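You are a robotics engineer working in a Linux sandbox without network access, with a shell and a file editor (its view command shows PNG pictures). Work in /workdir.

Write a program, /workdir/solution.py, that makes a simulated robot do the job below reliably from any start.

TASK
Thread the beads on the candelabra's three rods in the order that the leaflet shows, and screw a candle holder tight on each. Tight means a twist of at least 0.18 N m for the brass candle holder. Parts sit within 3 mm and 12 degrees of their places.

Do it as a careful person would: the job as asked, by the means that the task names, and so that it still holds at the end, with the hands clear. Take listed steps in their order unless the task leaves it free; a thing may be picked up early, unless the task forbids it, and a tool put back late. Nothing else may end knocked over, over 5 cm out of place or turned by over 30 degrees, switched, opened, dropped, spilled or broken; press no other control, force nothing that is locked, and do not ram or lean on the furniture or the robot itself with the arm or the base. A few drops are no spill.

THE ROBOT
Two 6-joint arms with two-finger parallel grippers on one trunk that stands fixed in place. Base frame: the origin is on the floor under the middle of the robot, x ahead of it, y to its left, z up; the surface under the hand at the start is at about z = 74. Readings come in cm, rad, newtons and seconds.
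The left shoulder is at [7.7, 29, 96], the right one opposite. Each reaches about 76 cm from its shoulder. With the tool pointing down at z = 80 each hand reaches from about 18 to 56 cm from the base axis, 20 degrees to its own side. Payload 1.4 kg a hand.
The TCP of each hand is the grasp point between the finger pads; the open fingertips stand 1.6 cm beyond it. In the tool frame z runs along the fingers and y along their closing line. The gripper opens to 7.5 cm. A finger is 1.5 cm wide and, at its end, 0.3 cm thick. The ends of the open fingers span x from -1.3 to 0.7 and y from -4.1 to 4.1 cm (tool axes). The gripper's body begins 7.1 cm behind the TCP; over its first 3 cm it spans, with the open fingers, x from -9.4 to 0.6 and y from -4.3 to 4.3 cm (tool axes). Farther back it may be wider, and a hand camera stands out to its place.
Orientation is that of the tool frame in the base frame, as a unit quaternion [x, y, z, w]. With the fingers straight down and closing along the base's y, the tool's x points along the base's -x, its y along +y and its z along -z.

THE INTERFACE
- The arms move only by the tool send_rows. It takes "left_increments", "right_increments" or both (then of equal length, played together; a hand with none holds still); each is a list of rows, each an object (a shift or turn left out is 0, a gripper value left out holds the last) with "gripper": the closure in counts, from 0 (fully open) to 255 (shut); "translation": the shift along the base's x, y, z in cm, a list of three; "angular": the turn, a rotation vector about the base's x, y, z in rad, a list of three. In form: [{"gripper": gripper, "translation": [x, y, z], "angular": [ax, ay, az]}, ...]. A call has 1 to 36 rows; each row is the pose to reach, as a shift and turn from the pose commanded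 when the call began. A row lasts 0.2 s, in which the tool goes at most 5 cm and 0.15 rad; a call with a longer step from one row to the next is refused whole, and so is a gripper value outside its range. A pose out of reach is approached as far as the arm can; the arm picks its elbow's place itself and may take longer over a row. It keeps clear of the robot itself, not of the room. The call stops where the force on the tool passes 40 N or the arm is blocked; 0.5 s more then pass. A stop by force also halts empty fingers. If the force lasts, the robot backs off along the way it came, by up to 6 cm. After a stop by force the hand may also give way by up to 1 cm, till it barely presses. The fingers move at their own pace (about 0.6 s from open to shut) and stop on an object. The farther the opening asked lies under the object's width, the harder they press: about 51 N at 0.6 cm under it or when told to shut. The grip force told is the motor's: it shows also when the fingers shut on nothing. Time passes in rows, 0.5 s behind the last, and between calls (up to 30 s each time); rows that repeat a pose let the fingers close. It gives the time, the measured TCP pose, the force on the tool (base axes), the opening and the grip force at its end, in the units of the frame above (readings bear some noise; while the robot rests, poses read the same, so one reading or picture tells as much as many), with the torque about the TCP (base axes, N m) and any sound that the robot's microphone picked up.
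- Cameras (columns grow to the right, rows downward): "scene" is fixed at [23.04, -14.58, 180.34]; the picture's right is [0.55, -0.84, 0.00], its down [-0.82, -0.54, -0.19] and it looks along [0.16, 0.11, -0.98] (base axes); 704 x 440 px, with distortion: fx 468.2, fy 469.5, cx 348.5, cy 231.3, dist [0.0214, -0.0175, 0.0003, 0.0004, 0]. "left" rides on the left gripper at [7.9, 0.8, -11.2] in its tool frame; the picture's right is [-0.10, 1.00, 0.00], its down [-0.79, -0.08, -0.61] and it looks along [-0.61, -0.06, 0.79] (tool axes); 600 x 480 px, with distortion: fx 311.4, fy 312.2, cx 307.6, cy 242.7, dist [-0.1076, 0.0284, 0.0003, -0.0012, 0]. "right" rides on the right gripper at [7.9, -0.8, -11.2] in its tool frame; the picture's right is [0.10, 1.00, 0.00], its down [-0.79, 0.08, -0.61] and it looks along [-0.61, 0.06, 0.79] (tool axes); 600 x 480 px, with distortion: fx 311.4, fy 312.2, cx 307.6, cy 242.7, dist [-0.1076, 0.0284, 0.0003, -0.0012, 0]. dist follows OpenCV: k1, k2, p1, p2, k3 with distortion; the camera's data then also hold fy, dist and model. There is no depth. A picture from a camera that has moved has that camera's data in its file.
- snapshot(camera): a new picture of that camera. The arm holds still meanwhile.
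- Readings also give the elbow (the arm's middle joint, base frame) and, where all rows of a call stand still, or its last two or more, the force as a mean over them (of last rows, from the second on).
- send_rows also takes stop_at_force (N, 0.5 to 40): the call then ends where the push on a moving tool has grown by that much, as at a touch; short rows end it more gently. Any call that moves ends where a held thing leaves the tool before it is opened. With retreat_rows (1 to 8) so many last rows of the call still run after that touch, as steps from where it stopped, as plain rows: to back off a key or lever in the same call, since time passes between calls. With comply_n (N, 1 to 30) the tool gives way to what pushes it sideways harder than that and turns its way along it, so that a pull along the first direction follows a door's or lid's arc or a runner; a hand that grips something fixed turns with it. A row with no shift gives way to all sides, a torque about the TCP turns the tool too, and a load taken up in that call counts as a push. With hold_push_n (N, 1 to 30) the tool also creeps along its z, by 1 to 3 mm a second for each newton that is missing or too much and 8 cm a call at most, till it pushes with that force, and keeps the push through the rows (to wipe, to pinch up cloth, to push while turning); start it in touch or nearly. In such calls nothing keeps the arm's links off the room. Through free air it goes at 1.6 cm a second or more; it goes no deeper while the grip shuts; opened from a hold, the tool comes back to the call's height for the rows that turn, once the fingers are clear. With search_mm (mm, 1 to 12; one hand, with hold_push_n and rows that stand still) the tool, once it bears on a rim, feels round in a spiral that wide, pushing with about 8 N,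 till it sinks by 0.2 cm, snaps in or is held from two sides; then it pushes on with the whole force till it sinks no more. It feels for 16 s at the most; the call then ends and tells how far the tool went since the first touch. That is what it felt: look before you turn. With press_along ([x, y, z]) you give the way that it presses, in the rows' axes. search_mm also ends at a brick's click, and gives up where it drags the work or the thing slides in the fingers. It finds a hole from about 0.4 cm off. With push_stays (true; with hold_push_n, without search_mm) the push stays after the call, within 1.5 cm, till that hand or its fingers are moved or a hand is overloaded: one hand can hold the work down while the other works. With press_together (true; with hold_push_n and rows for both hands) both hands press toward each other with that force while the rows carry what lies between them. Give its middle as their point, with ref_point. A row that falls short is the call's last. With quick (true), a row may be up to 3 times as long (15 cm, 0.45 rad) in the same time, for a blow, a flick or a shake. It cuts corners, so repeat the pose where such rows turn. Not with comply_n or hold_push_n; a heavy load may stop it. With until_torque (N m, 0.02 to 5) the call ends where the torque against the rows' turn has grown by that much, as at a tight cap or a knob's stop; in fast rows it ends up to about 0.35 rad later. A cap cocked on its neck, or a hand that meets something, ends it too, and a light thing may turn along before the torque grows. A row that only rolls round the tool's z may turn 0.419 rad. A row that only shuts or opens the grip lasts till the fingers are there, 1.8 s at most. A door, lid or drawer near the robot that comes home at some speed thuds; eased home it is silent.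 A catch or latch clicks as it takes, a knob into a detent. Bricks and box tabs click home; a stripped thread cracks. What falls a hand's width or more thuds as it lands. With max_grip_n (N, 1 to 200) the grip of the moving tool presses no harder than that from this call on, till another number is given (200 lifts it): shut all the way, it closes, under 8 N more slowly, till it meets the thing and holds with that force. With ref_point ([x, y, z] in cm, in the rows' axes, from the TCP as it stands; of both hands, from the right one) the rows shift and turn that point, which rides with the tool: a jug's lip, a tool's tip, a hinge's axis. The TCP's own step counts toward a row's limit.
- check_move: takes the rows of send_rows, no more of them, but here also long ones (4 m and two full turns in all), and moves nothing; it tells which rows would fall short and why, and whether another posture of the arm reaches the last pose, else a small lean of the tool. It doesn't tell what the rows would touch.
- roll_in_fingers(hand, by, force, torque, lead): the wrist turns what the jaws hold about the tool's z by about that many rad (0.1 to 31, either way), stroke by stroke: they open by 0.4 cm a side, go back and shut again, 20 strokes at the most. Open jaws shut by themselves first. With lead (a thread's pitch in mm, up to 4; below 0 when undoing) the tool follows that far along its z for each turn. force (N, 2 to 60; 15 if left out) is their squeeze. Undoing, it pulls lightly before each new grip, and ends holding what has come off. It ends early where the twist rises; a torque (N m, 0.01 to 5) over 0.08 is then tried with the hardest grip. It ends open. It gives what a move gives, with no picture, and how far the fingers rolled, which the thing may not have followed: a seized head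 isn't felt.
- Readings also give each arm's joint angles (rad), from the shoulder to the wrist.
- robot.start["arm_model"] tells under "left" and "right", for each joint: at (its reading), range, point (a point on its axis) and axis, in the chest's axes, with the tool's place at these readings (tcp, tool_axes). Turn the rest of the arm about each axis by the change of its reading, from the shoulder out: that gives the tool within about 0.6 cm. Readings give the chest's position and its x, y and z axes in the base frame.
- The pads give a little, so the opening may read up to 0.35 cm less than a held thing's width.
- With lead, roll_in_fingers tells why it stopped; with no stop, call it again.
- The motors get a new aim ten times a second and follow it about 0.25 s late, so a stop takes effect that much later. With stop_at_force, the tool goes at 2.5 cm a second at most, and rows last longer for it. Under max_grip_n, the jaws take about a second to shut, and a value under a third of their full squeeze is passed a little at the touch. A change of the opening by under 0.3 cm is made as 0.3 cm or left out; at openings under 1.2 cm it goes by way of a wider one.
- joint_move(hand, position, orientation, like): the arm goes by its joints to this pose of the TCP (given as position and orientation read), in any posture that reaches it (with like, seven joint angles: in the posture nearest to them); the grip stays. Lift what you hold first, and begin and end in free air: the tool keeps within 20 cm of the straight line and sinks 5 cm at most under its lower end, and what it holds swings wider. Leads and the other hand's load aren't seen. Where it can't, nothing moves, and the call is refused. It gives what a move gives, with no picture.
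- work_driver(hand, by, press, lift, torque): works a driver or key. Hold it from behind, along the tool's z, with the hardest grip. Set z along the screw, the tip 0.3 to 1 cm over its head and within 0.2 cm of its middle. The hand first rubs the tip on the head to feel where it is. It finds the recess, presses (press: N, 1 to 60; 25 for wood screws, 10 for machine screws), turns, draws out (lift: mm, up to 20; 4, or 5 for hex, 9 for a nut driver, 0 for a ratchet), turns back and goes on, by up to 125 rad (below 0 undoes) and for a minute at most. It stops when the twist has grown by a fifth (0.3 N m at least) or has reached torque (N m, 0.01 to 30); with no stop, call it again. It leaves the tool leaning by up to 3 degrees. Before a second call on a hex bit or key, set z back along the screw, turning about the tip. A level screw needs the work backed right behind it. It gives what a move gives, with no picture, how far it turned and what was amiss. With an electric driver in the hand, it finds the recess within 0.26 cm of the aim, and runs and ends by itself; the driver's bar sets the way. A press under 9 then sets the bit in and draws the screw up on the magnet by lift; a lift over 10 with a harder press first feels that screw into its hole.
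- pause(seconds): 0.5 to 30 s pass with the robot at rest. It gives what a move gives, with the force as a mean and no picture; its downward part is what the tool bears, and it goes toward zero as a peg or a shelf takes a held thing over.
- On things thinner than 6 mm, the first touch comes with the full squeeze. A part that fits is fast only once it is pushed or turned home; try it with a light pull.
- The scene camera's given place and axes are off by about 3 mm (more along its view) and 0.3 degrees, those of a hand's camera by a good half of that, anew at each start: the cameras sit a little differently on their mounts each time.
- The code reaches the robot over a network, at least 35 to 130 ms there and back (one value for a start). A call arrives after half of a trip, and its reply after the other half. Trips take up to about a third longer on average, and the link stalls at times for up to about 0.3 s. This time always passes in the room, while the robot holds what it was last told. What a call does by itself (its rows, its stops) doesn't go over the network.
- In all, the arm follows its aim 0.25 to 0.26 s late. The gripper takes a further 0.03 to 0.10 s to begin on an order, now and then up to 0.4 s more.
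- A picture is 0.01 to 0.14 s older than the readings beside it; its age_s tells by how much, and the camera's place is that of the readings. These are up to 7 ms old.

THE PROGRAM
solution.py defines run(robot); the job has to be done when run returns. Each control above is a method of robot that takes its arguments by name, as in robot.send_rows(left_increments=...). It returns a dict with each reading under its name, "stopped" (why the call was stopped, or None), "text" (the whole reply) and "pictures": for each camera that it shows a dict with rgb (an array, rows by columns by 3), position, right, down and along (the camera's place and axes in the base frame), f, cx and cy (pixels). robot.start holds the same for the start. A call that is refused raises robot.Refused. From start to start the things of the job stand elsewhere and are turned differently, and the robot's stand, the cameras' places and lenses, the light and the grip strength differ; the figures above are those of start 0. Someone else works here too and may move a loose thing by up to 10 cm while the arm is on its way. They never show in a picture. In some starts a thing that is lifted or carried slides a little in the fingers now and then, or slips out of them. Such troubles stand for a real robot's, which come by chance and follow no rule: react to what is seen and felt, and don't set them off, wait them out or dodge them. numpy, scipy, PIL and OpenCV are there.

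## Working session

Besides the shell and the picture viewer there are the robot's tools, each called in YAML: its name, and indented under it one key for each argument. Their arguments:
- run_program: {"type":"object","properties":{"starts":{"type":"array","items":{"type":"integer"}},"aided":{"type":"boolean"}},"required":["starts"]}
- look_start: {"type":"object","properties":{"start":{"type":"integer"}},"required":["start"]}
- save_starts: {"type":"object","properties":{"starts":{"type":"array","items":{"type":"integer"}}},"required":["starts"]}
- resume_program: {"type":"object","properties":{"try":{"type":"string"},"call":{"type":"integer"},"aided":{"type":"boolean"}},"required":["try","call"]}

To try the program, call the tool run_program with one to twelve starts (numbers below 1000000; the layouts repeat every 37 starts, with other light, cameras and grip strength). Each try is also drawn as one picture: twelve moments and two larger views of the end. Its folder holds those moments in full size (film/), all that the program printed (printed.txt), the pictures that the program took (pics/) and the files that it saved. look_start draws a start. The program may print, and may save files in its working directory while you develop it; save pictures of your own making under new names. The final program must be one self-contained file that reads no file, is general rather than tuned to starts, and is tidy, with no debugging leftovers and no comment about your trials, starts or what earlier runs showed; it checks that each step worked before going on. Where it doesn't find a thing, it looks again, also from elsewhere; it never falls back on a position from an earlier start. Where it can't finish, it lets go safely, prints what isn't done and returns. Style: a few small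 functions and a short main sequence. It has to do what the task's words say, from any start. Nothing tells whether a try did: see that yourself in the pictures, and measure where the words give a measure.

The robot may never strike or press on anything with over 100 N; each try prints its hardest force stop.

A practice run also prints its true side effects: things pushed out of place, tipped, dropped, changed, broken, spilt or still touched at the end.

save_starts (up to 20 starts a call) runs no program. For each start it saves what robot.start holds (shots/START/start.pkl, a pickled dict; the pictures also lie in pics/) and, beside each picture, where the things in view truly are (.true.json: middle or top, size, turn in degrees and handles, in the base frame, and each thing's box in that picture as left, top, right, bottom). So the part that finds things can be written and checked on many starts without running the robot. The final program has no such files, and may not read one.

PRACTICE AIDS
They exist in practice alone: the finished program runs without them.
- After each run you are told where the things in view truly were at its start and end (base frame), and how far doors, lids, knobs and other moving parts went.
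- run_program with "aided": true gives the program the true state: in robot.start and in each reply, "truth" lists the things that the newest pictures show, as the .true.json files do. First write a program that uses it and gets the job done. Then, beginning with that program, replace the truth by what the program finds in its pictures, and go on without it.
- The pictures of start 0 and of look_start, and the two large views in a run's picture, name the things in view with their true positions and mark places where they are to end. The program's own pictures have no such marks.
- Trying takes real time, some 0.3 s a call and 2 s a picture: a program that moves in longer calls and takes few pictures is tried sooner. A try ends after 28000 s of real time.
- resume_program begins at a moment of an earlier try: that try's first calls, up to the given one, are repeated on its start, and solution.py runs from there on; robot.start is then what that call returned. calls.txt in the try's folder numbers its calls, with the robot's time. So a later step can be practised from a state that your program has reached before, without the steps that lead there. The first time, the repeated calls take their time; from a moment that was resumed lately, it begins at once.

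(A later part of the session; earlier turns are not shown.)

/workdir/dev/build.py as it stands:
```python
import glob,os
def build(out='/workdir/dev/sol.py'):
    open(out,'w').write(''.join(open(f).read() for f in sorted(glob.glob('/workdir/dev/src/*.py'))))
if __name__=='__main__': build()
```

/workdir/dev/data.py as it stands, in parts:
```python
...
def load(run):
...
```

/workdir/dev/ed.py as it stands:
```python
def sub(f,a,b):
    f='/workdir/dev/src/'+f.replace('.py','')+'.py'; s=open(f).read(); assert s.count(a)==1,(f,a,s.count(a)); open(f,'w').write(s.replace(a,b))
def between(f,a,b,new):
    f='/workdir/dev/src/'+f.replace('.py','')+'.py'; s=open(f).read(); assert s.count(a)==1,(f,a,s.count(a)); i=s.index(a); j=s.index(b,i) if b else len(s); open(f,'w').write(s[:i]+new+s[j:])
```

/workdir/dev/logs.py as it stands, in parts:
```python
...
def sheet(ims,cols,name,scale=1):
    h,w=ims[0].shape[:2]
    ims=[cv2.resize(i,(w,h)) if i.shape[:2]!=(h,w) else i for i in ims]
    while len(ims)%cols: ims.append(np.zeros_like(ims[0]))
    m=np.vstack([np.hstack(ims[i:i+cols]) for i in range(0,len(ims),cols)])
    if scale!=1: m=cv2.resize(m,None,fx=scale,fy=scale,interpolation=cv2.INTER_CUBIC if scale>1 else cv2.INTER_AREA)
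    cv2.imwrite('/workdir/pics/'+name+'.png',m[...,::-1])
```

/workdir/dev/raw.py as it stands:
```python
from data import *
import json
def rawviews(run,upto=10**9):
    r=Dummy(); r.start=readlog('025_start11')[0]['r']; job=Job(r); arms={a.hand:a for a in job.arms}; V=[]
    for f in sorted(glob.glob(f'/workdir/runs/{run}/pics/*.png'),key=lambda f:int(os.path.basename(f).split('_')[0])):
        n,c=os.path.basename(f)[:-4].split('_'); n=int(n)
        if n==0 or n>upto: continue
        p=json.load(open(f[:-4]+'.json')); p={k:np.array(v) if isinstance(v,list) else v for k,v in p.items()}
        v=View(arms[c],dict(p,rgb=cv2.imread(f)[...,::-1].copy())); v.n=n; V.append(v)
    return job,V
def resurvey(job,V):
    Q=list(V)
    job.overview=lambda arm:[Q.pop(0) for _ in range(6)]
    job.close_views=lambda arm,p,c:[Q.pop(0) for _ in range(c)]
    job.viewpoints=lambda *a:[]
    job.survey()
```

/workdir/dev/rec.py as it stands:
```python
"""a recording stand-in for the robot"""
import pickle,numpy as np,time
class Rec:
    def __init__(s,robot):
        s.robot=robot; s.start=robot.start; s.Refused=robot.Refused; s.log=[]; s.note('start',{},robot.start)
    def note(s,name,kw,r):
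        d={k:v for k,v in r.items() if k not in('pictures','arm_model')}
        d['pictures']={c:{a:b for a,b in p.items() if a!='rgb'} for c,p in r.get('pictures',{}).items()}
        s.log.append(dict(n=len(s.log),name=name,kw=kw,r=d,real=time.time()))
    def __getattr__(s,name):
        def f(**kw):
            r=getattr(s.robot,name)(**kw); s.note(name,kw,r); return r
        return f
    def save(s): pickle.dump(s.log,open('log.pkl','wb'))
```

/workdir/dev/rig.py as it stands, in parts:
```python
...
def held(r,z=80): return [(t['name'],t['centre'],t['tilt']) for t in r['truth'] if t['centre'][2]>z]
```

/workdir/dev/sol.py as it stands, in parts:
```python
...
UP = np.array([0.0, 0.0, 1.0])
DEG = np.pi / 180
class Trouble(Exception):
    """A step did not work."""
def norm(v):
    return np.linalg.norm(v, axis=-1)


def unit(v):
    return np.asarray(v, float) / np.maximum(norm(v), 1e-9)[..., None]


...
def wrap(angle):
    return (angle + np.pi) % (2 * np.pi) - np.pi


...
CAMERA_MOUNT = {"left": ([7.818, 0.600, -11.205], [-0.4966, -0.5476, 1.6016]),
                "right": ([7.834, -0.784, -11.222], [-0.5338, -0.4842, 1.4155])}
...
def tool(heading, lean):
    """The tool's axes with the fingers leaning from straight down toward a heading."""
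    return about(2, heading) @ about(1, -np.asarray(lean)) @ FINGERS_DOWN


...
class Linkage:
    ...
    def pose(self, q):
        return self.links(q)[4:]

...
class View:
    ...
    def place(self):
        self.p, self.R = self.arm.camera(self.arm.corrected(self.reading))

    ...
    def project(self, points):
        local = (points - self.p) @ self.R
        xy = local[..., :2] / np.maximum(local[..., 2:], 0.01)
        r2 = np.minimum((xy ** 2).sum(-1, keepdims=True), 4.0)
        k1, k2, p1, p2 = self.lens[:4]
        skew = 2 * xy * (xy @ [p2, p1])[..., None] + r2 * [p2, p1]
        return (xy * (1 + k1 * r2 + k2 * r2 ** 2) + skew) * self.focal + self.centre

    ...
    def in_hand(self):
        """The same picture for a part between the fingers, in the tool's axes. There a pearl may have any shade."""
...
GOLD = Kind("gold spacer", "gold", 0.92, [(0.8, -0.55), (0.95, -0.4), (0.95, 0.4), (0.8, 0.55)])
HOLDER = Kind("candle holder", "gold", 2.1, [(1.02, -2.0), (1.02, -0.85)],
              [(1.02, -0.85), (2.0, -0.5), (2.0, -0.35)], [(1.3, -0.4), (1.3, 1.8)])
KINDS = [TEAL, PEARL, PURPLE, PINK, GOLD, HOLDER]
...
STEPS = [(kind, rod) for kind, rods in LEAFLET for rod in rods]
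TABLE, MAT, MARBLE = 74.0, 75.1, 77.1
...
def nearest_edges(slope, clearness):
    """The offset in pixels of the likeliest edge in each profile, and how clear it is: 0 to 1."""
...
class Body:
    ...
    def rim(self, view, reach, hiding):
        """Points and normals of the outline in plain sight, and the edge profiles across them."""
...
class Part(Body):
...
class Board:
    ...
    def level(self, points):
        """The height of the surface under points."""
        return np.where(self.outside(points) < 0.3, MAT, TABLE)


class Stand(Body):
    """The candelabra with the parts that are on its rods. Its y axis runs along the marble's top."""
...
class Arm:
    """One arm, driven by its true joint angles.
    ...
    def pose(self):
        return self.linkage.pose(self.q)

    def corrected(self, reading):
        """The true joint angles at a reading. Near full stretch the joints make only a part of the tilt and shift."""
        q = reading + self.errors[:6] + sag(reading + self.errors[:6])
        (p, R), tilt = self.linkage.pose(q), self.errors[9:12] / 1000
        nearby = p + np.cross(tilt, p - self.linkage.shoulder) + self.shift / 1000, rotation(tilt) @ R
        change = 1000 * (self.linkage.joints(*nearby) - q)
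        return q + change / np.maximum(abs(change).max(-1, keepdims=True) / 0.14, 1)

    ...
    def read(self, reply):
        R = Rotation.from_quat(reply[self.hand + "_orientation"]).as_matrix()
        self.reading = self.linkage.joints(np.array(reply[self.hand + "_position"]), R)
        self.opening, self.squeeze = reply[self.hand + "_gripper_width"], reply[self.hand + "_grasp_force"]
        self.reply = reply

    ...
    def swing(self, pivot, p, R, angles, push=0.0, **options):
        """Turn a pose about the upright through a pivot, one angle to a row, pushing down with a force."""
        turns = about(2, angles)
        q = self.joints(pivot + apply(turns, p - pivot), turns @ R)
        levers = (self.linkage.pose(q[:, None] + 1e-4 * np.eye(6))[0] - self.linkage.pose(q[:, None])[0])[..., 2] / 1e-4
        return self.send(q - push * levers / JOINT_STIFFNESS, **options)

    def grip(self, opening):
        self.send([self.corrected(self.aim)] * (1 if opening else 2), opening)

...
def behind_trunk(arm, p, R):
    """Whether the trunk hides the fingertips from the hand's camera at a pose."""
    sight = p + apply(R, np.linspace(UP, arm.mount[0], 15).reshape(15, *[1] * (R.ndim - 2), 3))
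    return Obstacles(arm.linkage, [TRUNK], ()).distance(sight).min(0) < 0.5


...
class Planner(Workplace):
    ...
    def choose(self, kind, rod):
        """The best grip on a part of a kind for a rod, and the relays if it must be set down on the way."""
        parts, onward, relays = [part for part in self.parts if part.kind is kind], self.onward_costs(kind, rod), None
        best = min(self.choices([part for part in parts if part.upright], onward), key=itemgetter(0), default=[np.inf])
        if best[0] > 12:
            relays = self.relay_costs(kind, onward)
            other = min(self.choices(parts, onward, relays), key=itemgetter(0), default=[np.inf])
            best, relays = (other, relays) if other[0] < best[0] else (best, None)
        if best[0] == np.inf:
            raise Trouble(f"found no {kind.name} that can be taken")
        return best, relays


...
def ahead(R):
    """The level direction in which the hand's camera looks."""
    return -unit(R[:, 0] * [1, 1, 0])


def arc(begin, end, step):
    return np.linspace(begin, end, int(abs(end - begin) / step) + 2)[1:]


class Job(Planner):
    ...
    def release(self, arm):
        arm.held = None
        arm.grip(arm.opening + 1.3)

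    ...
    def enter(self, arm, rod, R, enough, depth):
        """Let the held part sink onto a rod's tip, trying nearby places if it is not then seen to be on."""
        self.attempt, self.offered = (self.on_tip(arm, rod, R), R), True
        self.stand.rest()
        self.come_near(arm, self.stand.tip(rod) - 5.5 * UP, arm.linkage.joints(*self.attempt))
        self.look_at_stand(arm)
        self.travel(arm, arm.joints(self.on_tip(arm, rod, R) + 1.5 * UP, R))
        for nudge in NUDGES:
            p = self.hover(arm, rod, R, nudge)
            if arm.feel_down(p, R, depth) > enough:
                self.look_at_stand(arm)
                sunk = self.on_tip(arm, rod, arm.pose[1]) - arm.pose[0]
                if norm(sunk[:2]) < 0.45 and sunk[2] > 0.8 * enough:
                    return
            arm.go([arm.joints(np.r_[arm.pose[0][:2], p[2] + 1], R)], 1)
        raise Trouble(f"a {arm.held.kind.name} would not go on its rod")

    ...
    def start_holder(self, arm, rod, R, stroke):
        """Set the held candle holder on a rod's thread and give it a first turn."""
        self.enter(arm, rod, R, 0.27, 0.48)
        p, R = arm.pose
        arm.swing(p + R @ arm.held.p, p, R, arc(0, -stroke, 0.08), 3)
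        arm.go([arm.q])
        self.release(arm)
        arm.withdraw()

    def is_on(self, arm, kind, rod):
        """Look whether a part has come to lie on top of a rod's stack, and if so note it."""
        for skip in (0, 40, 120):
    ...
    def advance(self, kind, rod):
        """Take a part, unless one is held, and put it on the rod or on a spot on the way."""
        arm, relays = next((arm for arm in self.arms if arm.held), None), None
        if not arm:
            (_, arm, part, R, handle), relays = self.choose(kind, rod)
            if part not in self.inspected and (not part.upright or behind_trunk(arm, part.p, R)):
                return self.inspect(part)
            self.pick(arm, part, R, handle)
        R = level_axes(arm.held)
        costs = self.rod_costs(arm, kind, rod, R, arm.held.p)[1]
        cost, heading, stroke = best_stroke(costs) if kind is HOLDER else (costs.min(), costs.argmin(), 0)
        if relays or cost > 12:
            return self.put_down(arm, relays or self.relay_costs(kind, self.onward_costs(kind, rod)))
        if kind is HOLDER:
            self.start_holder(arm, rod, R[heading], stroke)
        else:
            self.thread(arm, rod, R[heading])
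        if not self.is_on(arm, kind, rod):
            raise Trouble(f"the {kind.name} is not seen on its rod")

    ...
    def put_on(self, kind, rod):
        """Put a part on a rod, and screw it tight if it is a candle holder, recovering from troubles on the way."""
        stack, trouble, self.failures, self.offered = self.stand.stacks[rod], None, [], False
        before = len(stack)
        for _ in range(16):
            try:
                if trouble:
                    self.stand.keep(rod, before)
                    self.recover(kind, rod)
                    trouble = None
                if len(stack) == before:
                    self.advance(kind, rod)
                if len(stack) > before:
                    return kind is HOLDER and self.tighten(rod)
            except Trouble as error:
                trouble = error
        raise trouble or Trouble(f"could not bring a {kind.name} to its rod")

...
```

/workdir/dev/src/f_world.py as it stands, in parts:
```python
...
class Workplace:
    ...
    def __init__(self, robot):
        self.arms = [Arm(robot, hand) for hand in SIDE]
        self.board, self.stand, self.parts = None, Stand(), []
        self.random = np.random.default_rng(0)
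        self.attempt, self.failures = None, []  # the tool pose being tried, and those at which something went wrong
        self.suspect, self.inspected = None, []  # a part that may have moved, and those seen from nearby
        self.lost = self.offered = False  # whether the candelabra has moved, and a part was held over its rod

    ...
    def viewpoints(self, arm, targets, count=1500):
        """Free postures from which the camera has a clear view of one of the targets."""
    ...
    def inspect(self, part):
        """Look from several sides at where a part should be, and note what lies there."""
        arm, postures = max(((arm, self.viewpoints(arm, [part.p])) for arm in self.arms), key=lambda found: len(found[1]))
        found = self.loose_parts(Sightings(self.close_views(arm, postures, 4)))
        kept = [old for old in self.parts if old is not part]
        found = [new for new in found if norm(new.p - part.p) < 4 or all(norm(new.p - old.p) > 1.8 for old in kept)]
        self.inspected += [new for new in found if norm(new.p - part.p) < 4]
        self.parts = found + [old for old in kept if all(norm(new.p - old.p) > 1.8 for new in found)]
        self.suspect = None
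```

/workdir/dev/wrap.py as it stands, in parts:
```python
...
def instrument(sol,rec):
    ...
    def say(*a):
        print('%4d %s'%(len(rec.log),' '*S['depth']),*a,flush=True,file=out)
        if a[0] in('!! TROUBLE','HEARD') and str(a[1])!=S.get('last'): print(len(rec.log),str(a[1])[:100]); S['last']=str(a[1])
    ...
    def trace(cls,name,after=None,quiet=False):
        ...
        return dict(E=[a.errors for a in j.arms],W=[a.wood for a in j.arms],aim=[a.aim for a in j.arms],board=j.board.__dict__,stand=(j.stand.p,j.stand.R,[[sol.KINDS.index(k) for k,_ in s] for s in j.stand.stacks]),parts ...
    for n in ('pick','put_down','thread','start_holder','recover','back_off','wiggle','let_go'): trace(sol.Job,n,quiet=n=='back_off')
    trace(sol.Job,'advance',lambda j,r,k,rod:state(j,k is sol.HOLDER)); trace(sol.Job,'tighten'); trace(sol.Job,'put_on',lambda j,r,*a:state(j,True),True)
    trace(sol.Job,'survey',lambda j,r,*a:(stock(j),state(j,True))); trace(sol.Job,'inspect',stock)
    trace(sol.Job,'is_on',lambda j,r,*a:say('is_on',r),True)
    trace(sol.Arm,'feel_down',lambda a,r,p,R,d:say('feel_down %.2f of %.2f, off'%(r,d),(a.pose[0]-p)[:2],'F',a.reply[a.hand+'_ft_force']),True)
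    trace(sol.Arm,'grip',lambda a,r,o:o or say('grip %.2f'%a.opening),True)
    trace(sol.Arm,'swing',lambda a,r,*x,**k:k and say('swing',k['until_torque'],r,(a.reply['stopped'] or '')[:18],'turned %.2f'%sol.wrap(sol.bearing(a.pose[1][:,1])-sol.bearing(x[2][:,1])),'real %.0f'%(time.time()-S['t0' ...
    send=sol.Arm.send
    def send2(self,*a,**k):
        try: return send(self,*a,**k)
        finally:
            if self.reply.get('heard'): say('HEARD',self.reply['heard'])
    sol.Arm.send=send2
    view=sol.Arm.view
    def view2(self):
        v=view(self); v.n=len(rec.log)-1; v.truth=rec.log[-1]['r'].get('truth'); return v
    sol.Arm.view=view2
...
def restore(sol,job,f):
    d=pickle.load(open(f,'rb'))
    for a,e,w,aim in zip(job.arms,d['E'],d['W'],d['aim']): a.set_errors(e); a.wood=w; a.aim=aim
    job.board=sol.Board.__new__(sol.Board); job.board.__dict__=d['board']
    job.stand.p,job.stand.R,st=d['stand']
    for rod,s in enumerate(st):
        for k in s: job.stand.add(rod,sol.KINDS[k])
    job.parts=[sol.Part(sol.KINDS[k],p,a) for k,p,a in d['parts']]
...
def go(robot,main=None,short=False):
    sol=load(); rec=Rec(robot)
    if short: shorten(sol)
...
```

```bash
cd /workdir/dev; cat > t26.py <<'EOF'
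from data import *
np.set_printoptions(precision=2,suppress=True,linewidth=200)
KN={k.name[:4]:k for k in KINDS}; rows=[]
for pre in sys.argv[1:]:
  for d in sorted(glob.glob('/workdir/runs/%s_*'%pre)):
    run=os.path.basename(d); fits=pickle.load(open(d+'/fits.pkl','rb'))
    lines=[l.split() for l in open(d+'/trace.txt')]
    for i,w in enumerate(lines):
        if w[1]=='pick': n0=int(w[0])
        if w[1] in('start_holder','thread'): rod=int(w[3]); hl=w[4]
        if w[1]=='feel_down' and w[4]!='-0.10,':
            n=int(w[0]); F=[f for f in fits if f['n']==n]
            nxt=next(x for x in lines[i+1:] if x[1] in('feel_down','is_on','!!'))
            if nxt[1:3]!=['is_on','True']: continue
            h,s=F[:2]; k=KN[h['name']]; p,R=h['pose']; los=ahead(R)
            P=[f for f in fits if n0<f['n']<n and f['name']==h['name'] and not f['hand']][:3]
            if len(P)<3: continue
            g=P[-1]; inh=(g['p']-g['pose'][0])@g['pose'][1]
            eye=np.array(CAMERA_MOUNT[h['arm']][0]); ray=unit(h['p']-eye)
            ax=R@h['R'][:,2]; ax*=np.sign(ax[2])
            e=p+R@h['p']+(k.bottom*ax if k is HOLDER else 0)-(s['p']+s['R']@Stand.TIPS[rod])
            ef=e@los/((R@ray)@los)
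            rows.append((h['name'],ef,ef+(inh-h['p'])@ray,run,n,hl,h['arm'],g['n'],rod))
pickle.dump(rows,open('entries.pkl','wb'))
for k in KN:
    A=np.array([r[1:3] for r in rows if r[0]==k]); print(k,len(A),'mean',A.mean(0),'std',A.std(0),'corr %.2f'%np.corrcoef(A.T)[0,1],[round((A@[w,1-w]).std(),3) for w in(.5,.6,.7,.8,.9)],'range',A.min(0),A.max(0))
for r in sorted([r for r in rows if r[0]=='gold'],key=lambda r:-abs(r[1]))[:10]: print('%.2f %.2f'%r[1:3],*r[3:])
EOF
python3 t26.py 022 024 025
```

```text
teal 107 mean [0.18 0.17] std [0.09 0.18] corr -0.17 [np.float64(0.094), np.float64(0.082), np.float64(0.074), np.float64(0.072), np.float64(0.076)] range [ 0.01 -0.88] [0.53 0.65]
pear 143 mean [ 0.13 -0.03] std [0.08 0.16] corr 0.15 [np.float64(0.094), np.float64(0.084), np.float64(0.078), np.float64(0.074), np.float64(0.074)] range [-0.11 -0.47] [0.44 0.47]
purp 108 mean [ 0.07 -0.  ] std [0.06 0.15] corr 0.26 [np.float64(0.087), np.float64(0.078), np.float64(0.07), np.float64(0.064), np.float64(0.061)] range [-0.1  -0.45] [0.29 0.32]
pink 105 mean [ 0.09 -0.09] std [0.08 0.14] corr 0.06 [np.float64(0.085), np.float64(0.078), np.float64(0.075), np.float64(0.075), np.float64(0.078)] range [-0.12 -0.48] [0.43 0.34]
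gold 140 mean [0.1  0.02] std [0.07 0.15] corr 0.05 [np.float64(0.086), np.float64(0.077), np.float64(0.07), np.float64(0.066), np.float64(0.067)] range [-0.06 -0.37] [0.31 0.49]
cand 97 mean [0.26 0.21] std [0.1  0.16] corr 0.46 [np.float64(0.112), np.float64(0.107), np.float64(0.103), np.float64(0.101), np.float64(0.101)] range [-0.01 -0.31] [0.48 0.64]
0.31 -0.00 024_start28 180 h29/l32 right 157 2
0.31 0.04 022_start19 188 h-37/l53 left 145 2
0.28 0.03 025_start18 97 h-29/l46 left 73 0
0.25 0.14 022_start36 134 h-29/l42 left 108 1
0.24 -0.10 022_start3 844 h-37/l47 left 806 1
0.23 0.12 024_start21 740 h-37/l43 left 717 1
0.23 -0.08 022_start27 128 h45/l26 right 109 1
0.23 -0.07 022_start14 161 h0/l37 left 140 2
0.23 0.04 025_start29 126 h29/l27 right 110 1
0.22 0.46 022_start27 746 h45/l43 right 724 1
```

```bash
cd /workdir/dev; cat > t27.py <<'EOF'
from raw import *
np.set_printoptions(precision=2)
job,V=rawviews('026_start125',620); resurvey(job,V); N={v.n:v for v in V}
ims=[]
for n in (201,445):
  for p0 in ([-0.44,0,1.87],[-0.07,0,1.38]):
    v=N[n]; v.place(); h=v.in_hand(); held=Part(GOLD,p0,tool(0,37.2*DEG).T@UP)
    f=held.rim(h,3,()); o,c=nearest_edges(*f[2:]); u=h.project(f[0]); c0=np.int32(h.project(np.array([-0.07,0,1.38])))-32
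    im=cv2.resize(v.rgb[c0[1]:c0[1]+64,c0[0]:c0[0]+64],None,fx=6,fy=6,interpolation=cv2.INTER_CUBIC); im=np.uint8(255*(im/255)**.7)
    for a,nn,oo,cc in zip(u,f[1],o,c):
        cv2.circle(im,tuple(map(int,(a-c0+.5)*6)),1,(255,0,0),-1); cv2.circle(im,tuple(map(int,(a+nn*oo-c0+.5)*6)),2,(0,int(255*cc),255-int(255*cc)),-1)
    ims.append(im[::-1,::-1])
sheet(ims,4,'a')
EOF
python3 t27.py
```

```text
(no output)
```

View /workdir/pics/a.png

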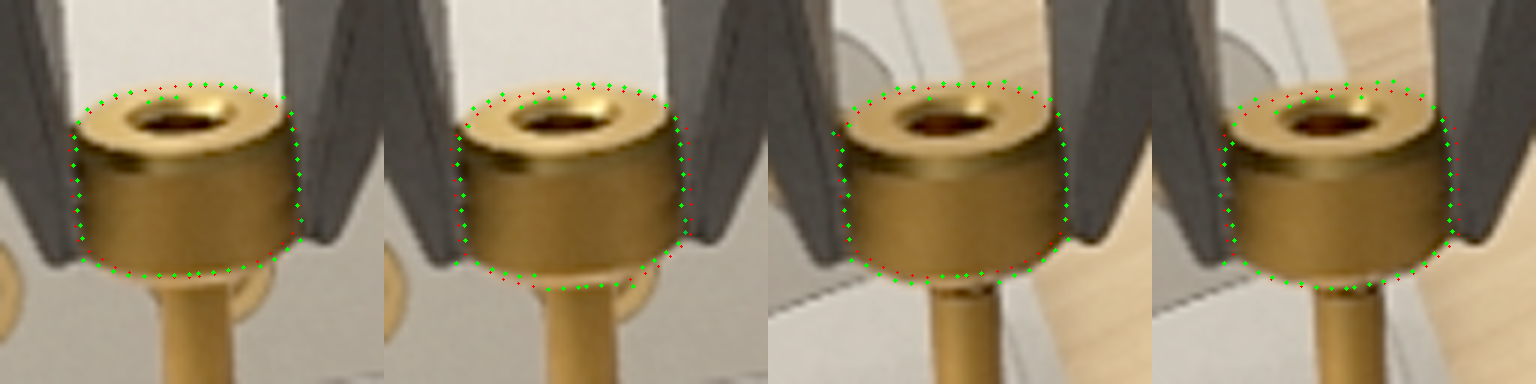

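```bash
cd /workdir/dev; python3 - <<'EOF'
from ed import *
sub('h_job','''                if norm(sunk[:2]) < 0.45 and sunk[2] > 0.8 * enough:''','''                if norm((sunk + 0.2 * ahead(R))[:2]) < 0.55 and sunk[2] > 0.8 * enough:''')
sub('h_job','''        """Set the held candle holder on a rod's thread and give it a first turn."""''','''        """Set the held candle holder on a rod's thread, give it a first turn, and try it with a light pull."""''')
sub('h_job','''        arm.go([arm.q])
        self.release(arm)
''','''        p, R = arm.pose
        arm.swing(p, p, R, [0, 0], -2.5)
        if arm.pose[0][2] > p[2] + 0.8:
            raise Trouble("a candle holder has not caught the thread")
        arm.swing(p, p, R, [0])
        self.release(arm)
''')
sub('h_job','''            if part not in self.inspected and (not part.upright or behind_trunk(arm, part.p, R)):
''','''            plain = part.upright and self.board.level(part.p) == MAT and not behind_trunk(arm, part.p, R)
            if not plain and all(norm(part.p - place) > 4 for place in self.inspected):
''')
sub('h_job','''        if relays or cost > 12:
''','''        if relays or cost > 12 or self.offered:
''')
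sub('h_job','''        """Take a part, unless one is held, and put it on the rod or on a spot on the way."""''','''        """Take a part, unless one is held, and put it on the rod, or down on a spot if it needs another grip."""''')
sub('h_job','''        stack, trouble, self.failures, self.offered = self.stand.stacks[rod], None, [], False
        before = len(stack)
''','''        self.failures, self.inspected, self.offered = [], [], False
        stack, before, trouble = self.stand.stacks[rod], len(self.stand.stacks[rod]), None
''')
sub('f_world','''        self.suspect, self.inspected = None, []  # a part that may have moved, and those seen from nearby
        self.lost = self.offered = False  # whether the candelabra has moved, and a part was held over its rod''','''        self.suspect, self.inspected = None, []  # a part that may have moved, and the places seen from nearby
        self.lost = self.offered = False  # whether a new survey is due, and a part was held over its rod''')
sub('f_world','''        arm, postures = max(((arm, self.viewpoints(arm, [part.p]))''','''        self.suspect, self.inspected = None, self.inspected + [part.p]
        arm, postures = max(((arm, self.viewpoints(arm, [part.p]))''')
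sub('f_world','''        self.inspected += [new for new in found if norm(new.p - part.p) < 4]
''','')
sub('f_world','''> 1.8 for new in found)]
        self.suspect = None''','''> 1.8 for new in found)]''')
sub('g_plan','''        if best[0] == np.inf:
''','''        if best[0] == np.inf:
            self.lost = True
''')
EOF
python3 build.py; tail -12 src/f_world.py
python3 - <<'EOF'
s=open('/workdir/dev/wrap.py').read()
s=s.replace("    send=sol.Arm.send\n","""    trace(sol.Arm,'swing',lambda a,r,*x,**k:len(x)>4 and x[4]<0 and say('pull',a.pose[0]-x[1],'asked',a.linkage.pose(a.corrected(a.aim))[0]-x[1],a.reply[a.hand+'_ft_force']),True)
    send=sol.Arm.send
""",1)
open('/workdir/dev/wrap.py','w').write(s)
EOF
cat > ../solution.py <<'EOF'
import sys; sys.path.insert(0,'/workdir/dev')
import wrap
def main(sol,rec):
    job=sol.Job(rec); wrap.restore(sol,job,'/workdir/runs/022_start27/state_0753.pkl')
    hover=sol.Job.hover
    def hover2(j,arm,rod,R,nudge):
        p,A=arm.pose; arm.swing(p,p,A,[0,0],-2.5); arm.swing(p,p,A,[0])
        return hover(j,arm,rod,R,nudge)
    sol.Job.hover=hover2
    for step in sol.STEPS[-3:]: job.put_on(*step)
def run(robot): wrap.go(robot,main,True)
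EOF
```

```text
        for old in earlier:
            if self.missing(old.kind) > 0 and all(norm(new.p - old.p) > 1.8 for new in found):
                self.parts.append(old)

    def inspect(self, part):
        """Look from several sides at where a part should be, and note what lies there."""
        self.suspect, self.inspected = None, self.inspected + [part.p]
        arm, postures = max(((arm, self.viewpoints(arm, [part.p])) for arm in self.arms), key=lambda found: len(found[1]))
        found = self.loose_parts(Sightings(self.close_views(arm, postures, 4)))
        kept = [old for old in self.parts if old is not part]
        found = [new for new in found if norm(new.p - part.p) < 4 or all(norm(new.p - old.p) > 1.8 for old in kept)]
        self.parts = found + [old for old in kept if all(norm(new.p - old.p) > 1.8 for new in found)]
```

resume_program:
  try: "runs/022_start27"
  call: 752
  aided: true

```text
start 27: the program ran to its end; ended at 1018 s after 144 calls; force stops 0; side effects: none; picture: runs/027_start27/film.png
truly, at the start (base frame, cm): candelabra base middle [43.3, 3.7, 83.5], turned -82.0 degrees; gold spacer bead middle [52.1, -0.8, 75.6], turned -49.0 degrees; large teal bead middle [31.1, -19.1, 76.6], turned 43.0 degrees; pink faceted bead middle [35.6, -26.7, 76.0], turned -177.0 degrees; large cream pearl middle [25.5, 25.4, 76.2], turned -11.0 degrees; purple barrel bead middle [48.1, -12.9, 76.4], turned 163.0 degrees; gold spacer bead middle [26.2, 20.2, 75.6], turned 144.0 degrees; purple barrel bead middle [50.8, -18.0, 76.4], turned -166.0 degrees; large cream pearl middle [31.1, 39.7, 75.2], turned -26.0 degrees; large teal bead middle [36.3, -14.5, 76.6], turned -139.0 degrees; large cream pearl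 middle [20.0, 16.6, 75.2], turned 82.0 degrees; pink faceted bead middle [42.0, -14.7, 76.0], turned 86.0 degrees; gold spacer bead middle [50.2, -21.8, 75.6], turned -74.0 degrees; gold spacer bead middle [46.0, -25.1, 75.6], turned 40.0 degrees; large teal bead middle [36.9, 22.7, 76.6], turned 96.0 degrees; pink faceted bead middle [49.7, 37.7, 75.3], turned 171.0 degrees
truly, at the end (base frame, cm): candelabra base middle [43.4, 3.6, 83.5], turned -82.0 degrees; gold spacer bead middle [42.3, 11.3, 77.8], turned -65.0 degrees; large teal bead middle [43.4, 3.6, 84.6], turned 89.0 degrees; pink faceted bead middle [44.5, -4.2, 82.3], turned -155.0 degrees; large cream pearl middle [43.4, 3.7, 82.0], turned -122.0 degrees; purple barrel bead middle [43.4, 3.6, 79.7], turned -156.0 degrees; gold spacer bead middle [43.4, 3.6, 90.5], turned 114.0 degrees; purple barrel bead middle [44.5, -4.1, 86.6], turned -133.0 degrees; large cream pearl middle [44.5, -4.1, 84.2], turned -68.0 degrees; large teal bead middle [44.4, -4.1, 79.9], turned -142.0 degrees; large cream pearl middle [43.4, 3.6, 87.1], turned 20.0 degrees; pink faceted bead middle [42.3, 11.3, 82.3], turned 115.0 degrees; gold spacer bead middle [44.5, -4.1, 77.8], turned -119.0 degrees; gold spacer bead middle [43.4, 3.6, 77.8], turned 78.0 degrees; large teal bead middle [42.3, 11.3, 79.9], turned 97.0 degrees; pink faceted bead middle [43.4, 3.6, 89.0], turned 140.0 degrees
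stacks [6, 8, 6] real 705 cpu 12
```

```bash
cd /workdir/dev; grep -v " fit " ../runs/027_start27/trace.txt | cut -c1-150
```

```text
   1   advance cand 0
   1    pick l cand@[ 27.5  -12.86  77.1 ]/0 h-67/l27 1.00
  10     grip 2.50
  12    start_holder l 0 h14/l28 1.57
  16     pull [ 0.36 -0.16  0.32] asked [ 0.55 -0.22  0.84] [2.4, -1.5, -0.5]
  25     feel_down 0.58 of 0.48, off [0.15 0.06] F [2.3, -1.8, 1.3]
  28     pull [ 0.04 -0.05  0.12] asked [ 0.48 -0.33  0.81] [-7.4, 1.4, -3.3]
  33    is_on True
  33   done t=885 real=143 stand [43.22  3.67 77.28] 7.9
  33   tighten 0
  40    grip 2.51
  41     swing 0.12 False  turned -1.58 real 217 [0.14, -0.29, 0.04] [3.1, -2.8, 0.1]
  46  done t=904 real=227 stand [43.22  3.67 77.28] 7.9
  46   advance cand 2
  46    pick r cand@[29.27  9.69 77.1 ]/0 h59/l32 1.00
  57     grip 2.50
  59    start_holder r 2 h82/l34 1.57
  63     pull [0.27 0.25 0.31] asked [0.44 0.43 1.04] [3.2, 1.1, 0.5]
  73     feel_down 0.51 of 0.48, off [0.02 0.02] F [-2.5, -0.8, 2.2]
  76     pull [ 0.17 -0.14  0.1 ] asked [0.66 0.34 1.11] [-8.3, -6.6, -4.8]
  81    is_on True
  81   done t=942 real=389 stand [43.26  3.58 77.01] 8.4
  81   tighten 2
  88    grip 2.50
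  89     swing 0.12 False  turned -1.57 real 444 [-0.09, 0.18, 0.05] [2.2, 1.0, 0.1]
  93  done t=959 real=455 stand [43.26  3.58 77.01] 8.4
  93   advance cand 1
  93    pick l cand@[31.29  3.12 77.1 ]/0 h-52/l32 1.00
 103     grip 2.48
 105    start_holder l 1 h7/l34 1.57
 109     pull [ 0.58 -0.32  0.58] asked [ 0.53 -0.26  1.08] [1.4, -1.7, 0.0]
 122     feel_down 0.51 of 0.48, off [ 0.03 -0.05] F [0.8, -1.1, -0.1]
 125     pull [ 0.02 -0.04  0.12] asked [ 0.4  -0.42  1.03] [-3.4, 1.4, -2.9]
 130    is_on True
 130   done t=996 real=614 stand [43.16  3.74 77.27] 8.4
 130   tighten 1
 139    grip 2.50
 140     swing 0.12 False  turned -1.58 real 694 [0.07, -0.18, 0.06] [-5.9, 1.7, -1.9]
 145  done t=1018 real=705 stand [43.16  3.74 77.27] 8.4
```

```bash
cd /workdir/dev; python3 - <<'EOF'
from ed import *
sub('h_job','''        arm.swing(p + R @ arm.held.p, p, R, arc(0, -stroke, 0.08), 3)
        p, R = arm.pose
        arm.swing(p, p, R, [0, 0], -2.5)
        if arm.pose[0][2] > p[2] + 0.8:
            raise Trouble("a candle holder has not caught the thread")
        arm.swing(p, p, R, [0])
''','''        pivot = p + R @ arm.held.p
        arm.swing(pivot, p, R, arc(0, -stroke, 0.08), 3)
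        if arm.tug() > 0.65:
            arm.swing(pivot, p, R, arc(-stroke, 0, 0.14))
            raise Trouble("a candle holder has not caught the thread")
''')
sub('e_arm','''    def grip(self, opening):''','''    def tug(self):
        """Pull lightly upward and relax again. Tells how far the tool rose."""
        p, R = self.pose
        self.swing(p, p, R, [0, 0], -4)
        risen = self.pose[0][2] - p[2]
        self.swing(p, p, R, [0])
        return risen

    def grip(self, opening):''')
EOF
python3 build.py; cat > ../solution.py <<'EOF'
import sys; sys.path.insert(0,'/workdir/dev')
import wrap
def run(robot): wrap.go(robot,None,True)
EOF
```

```text
(no output)
```

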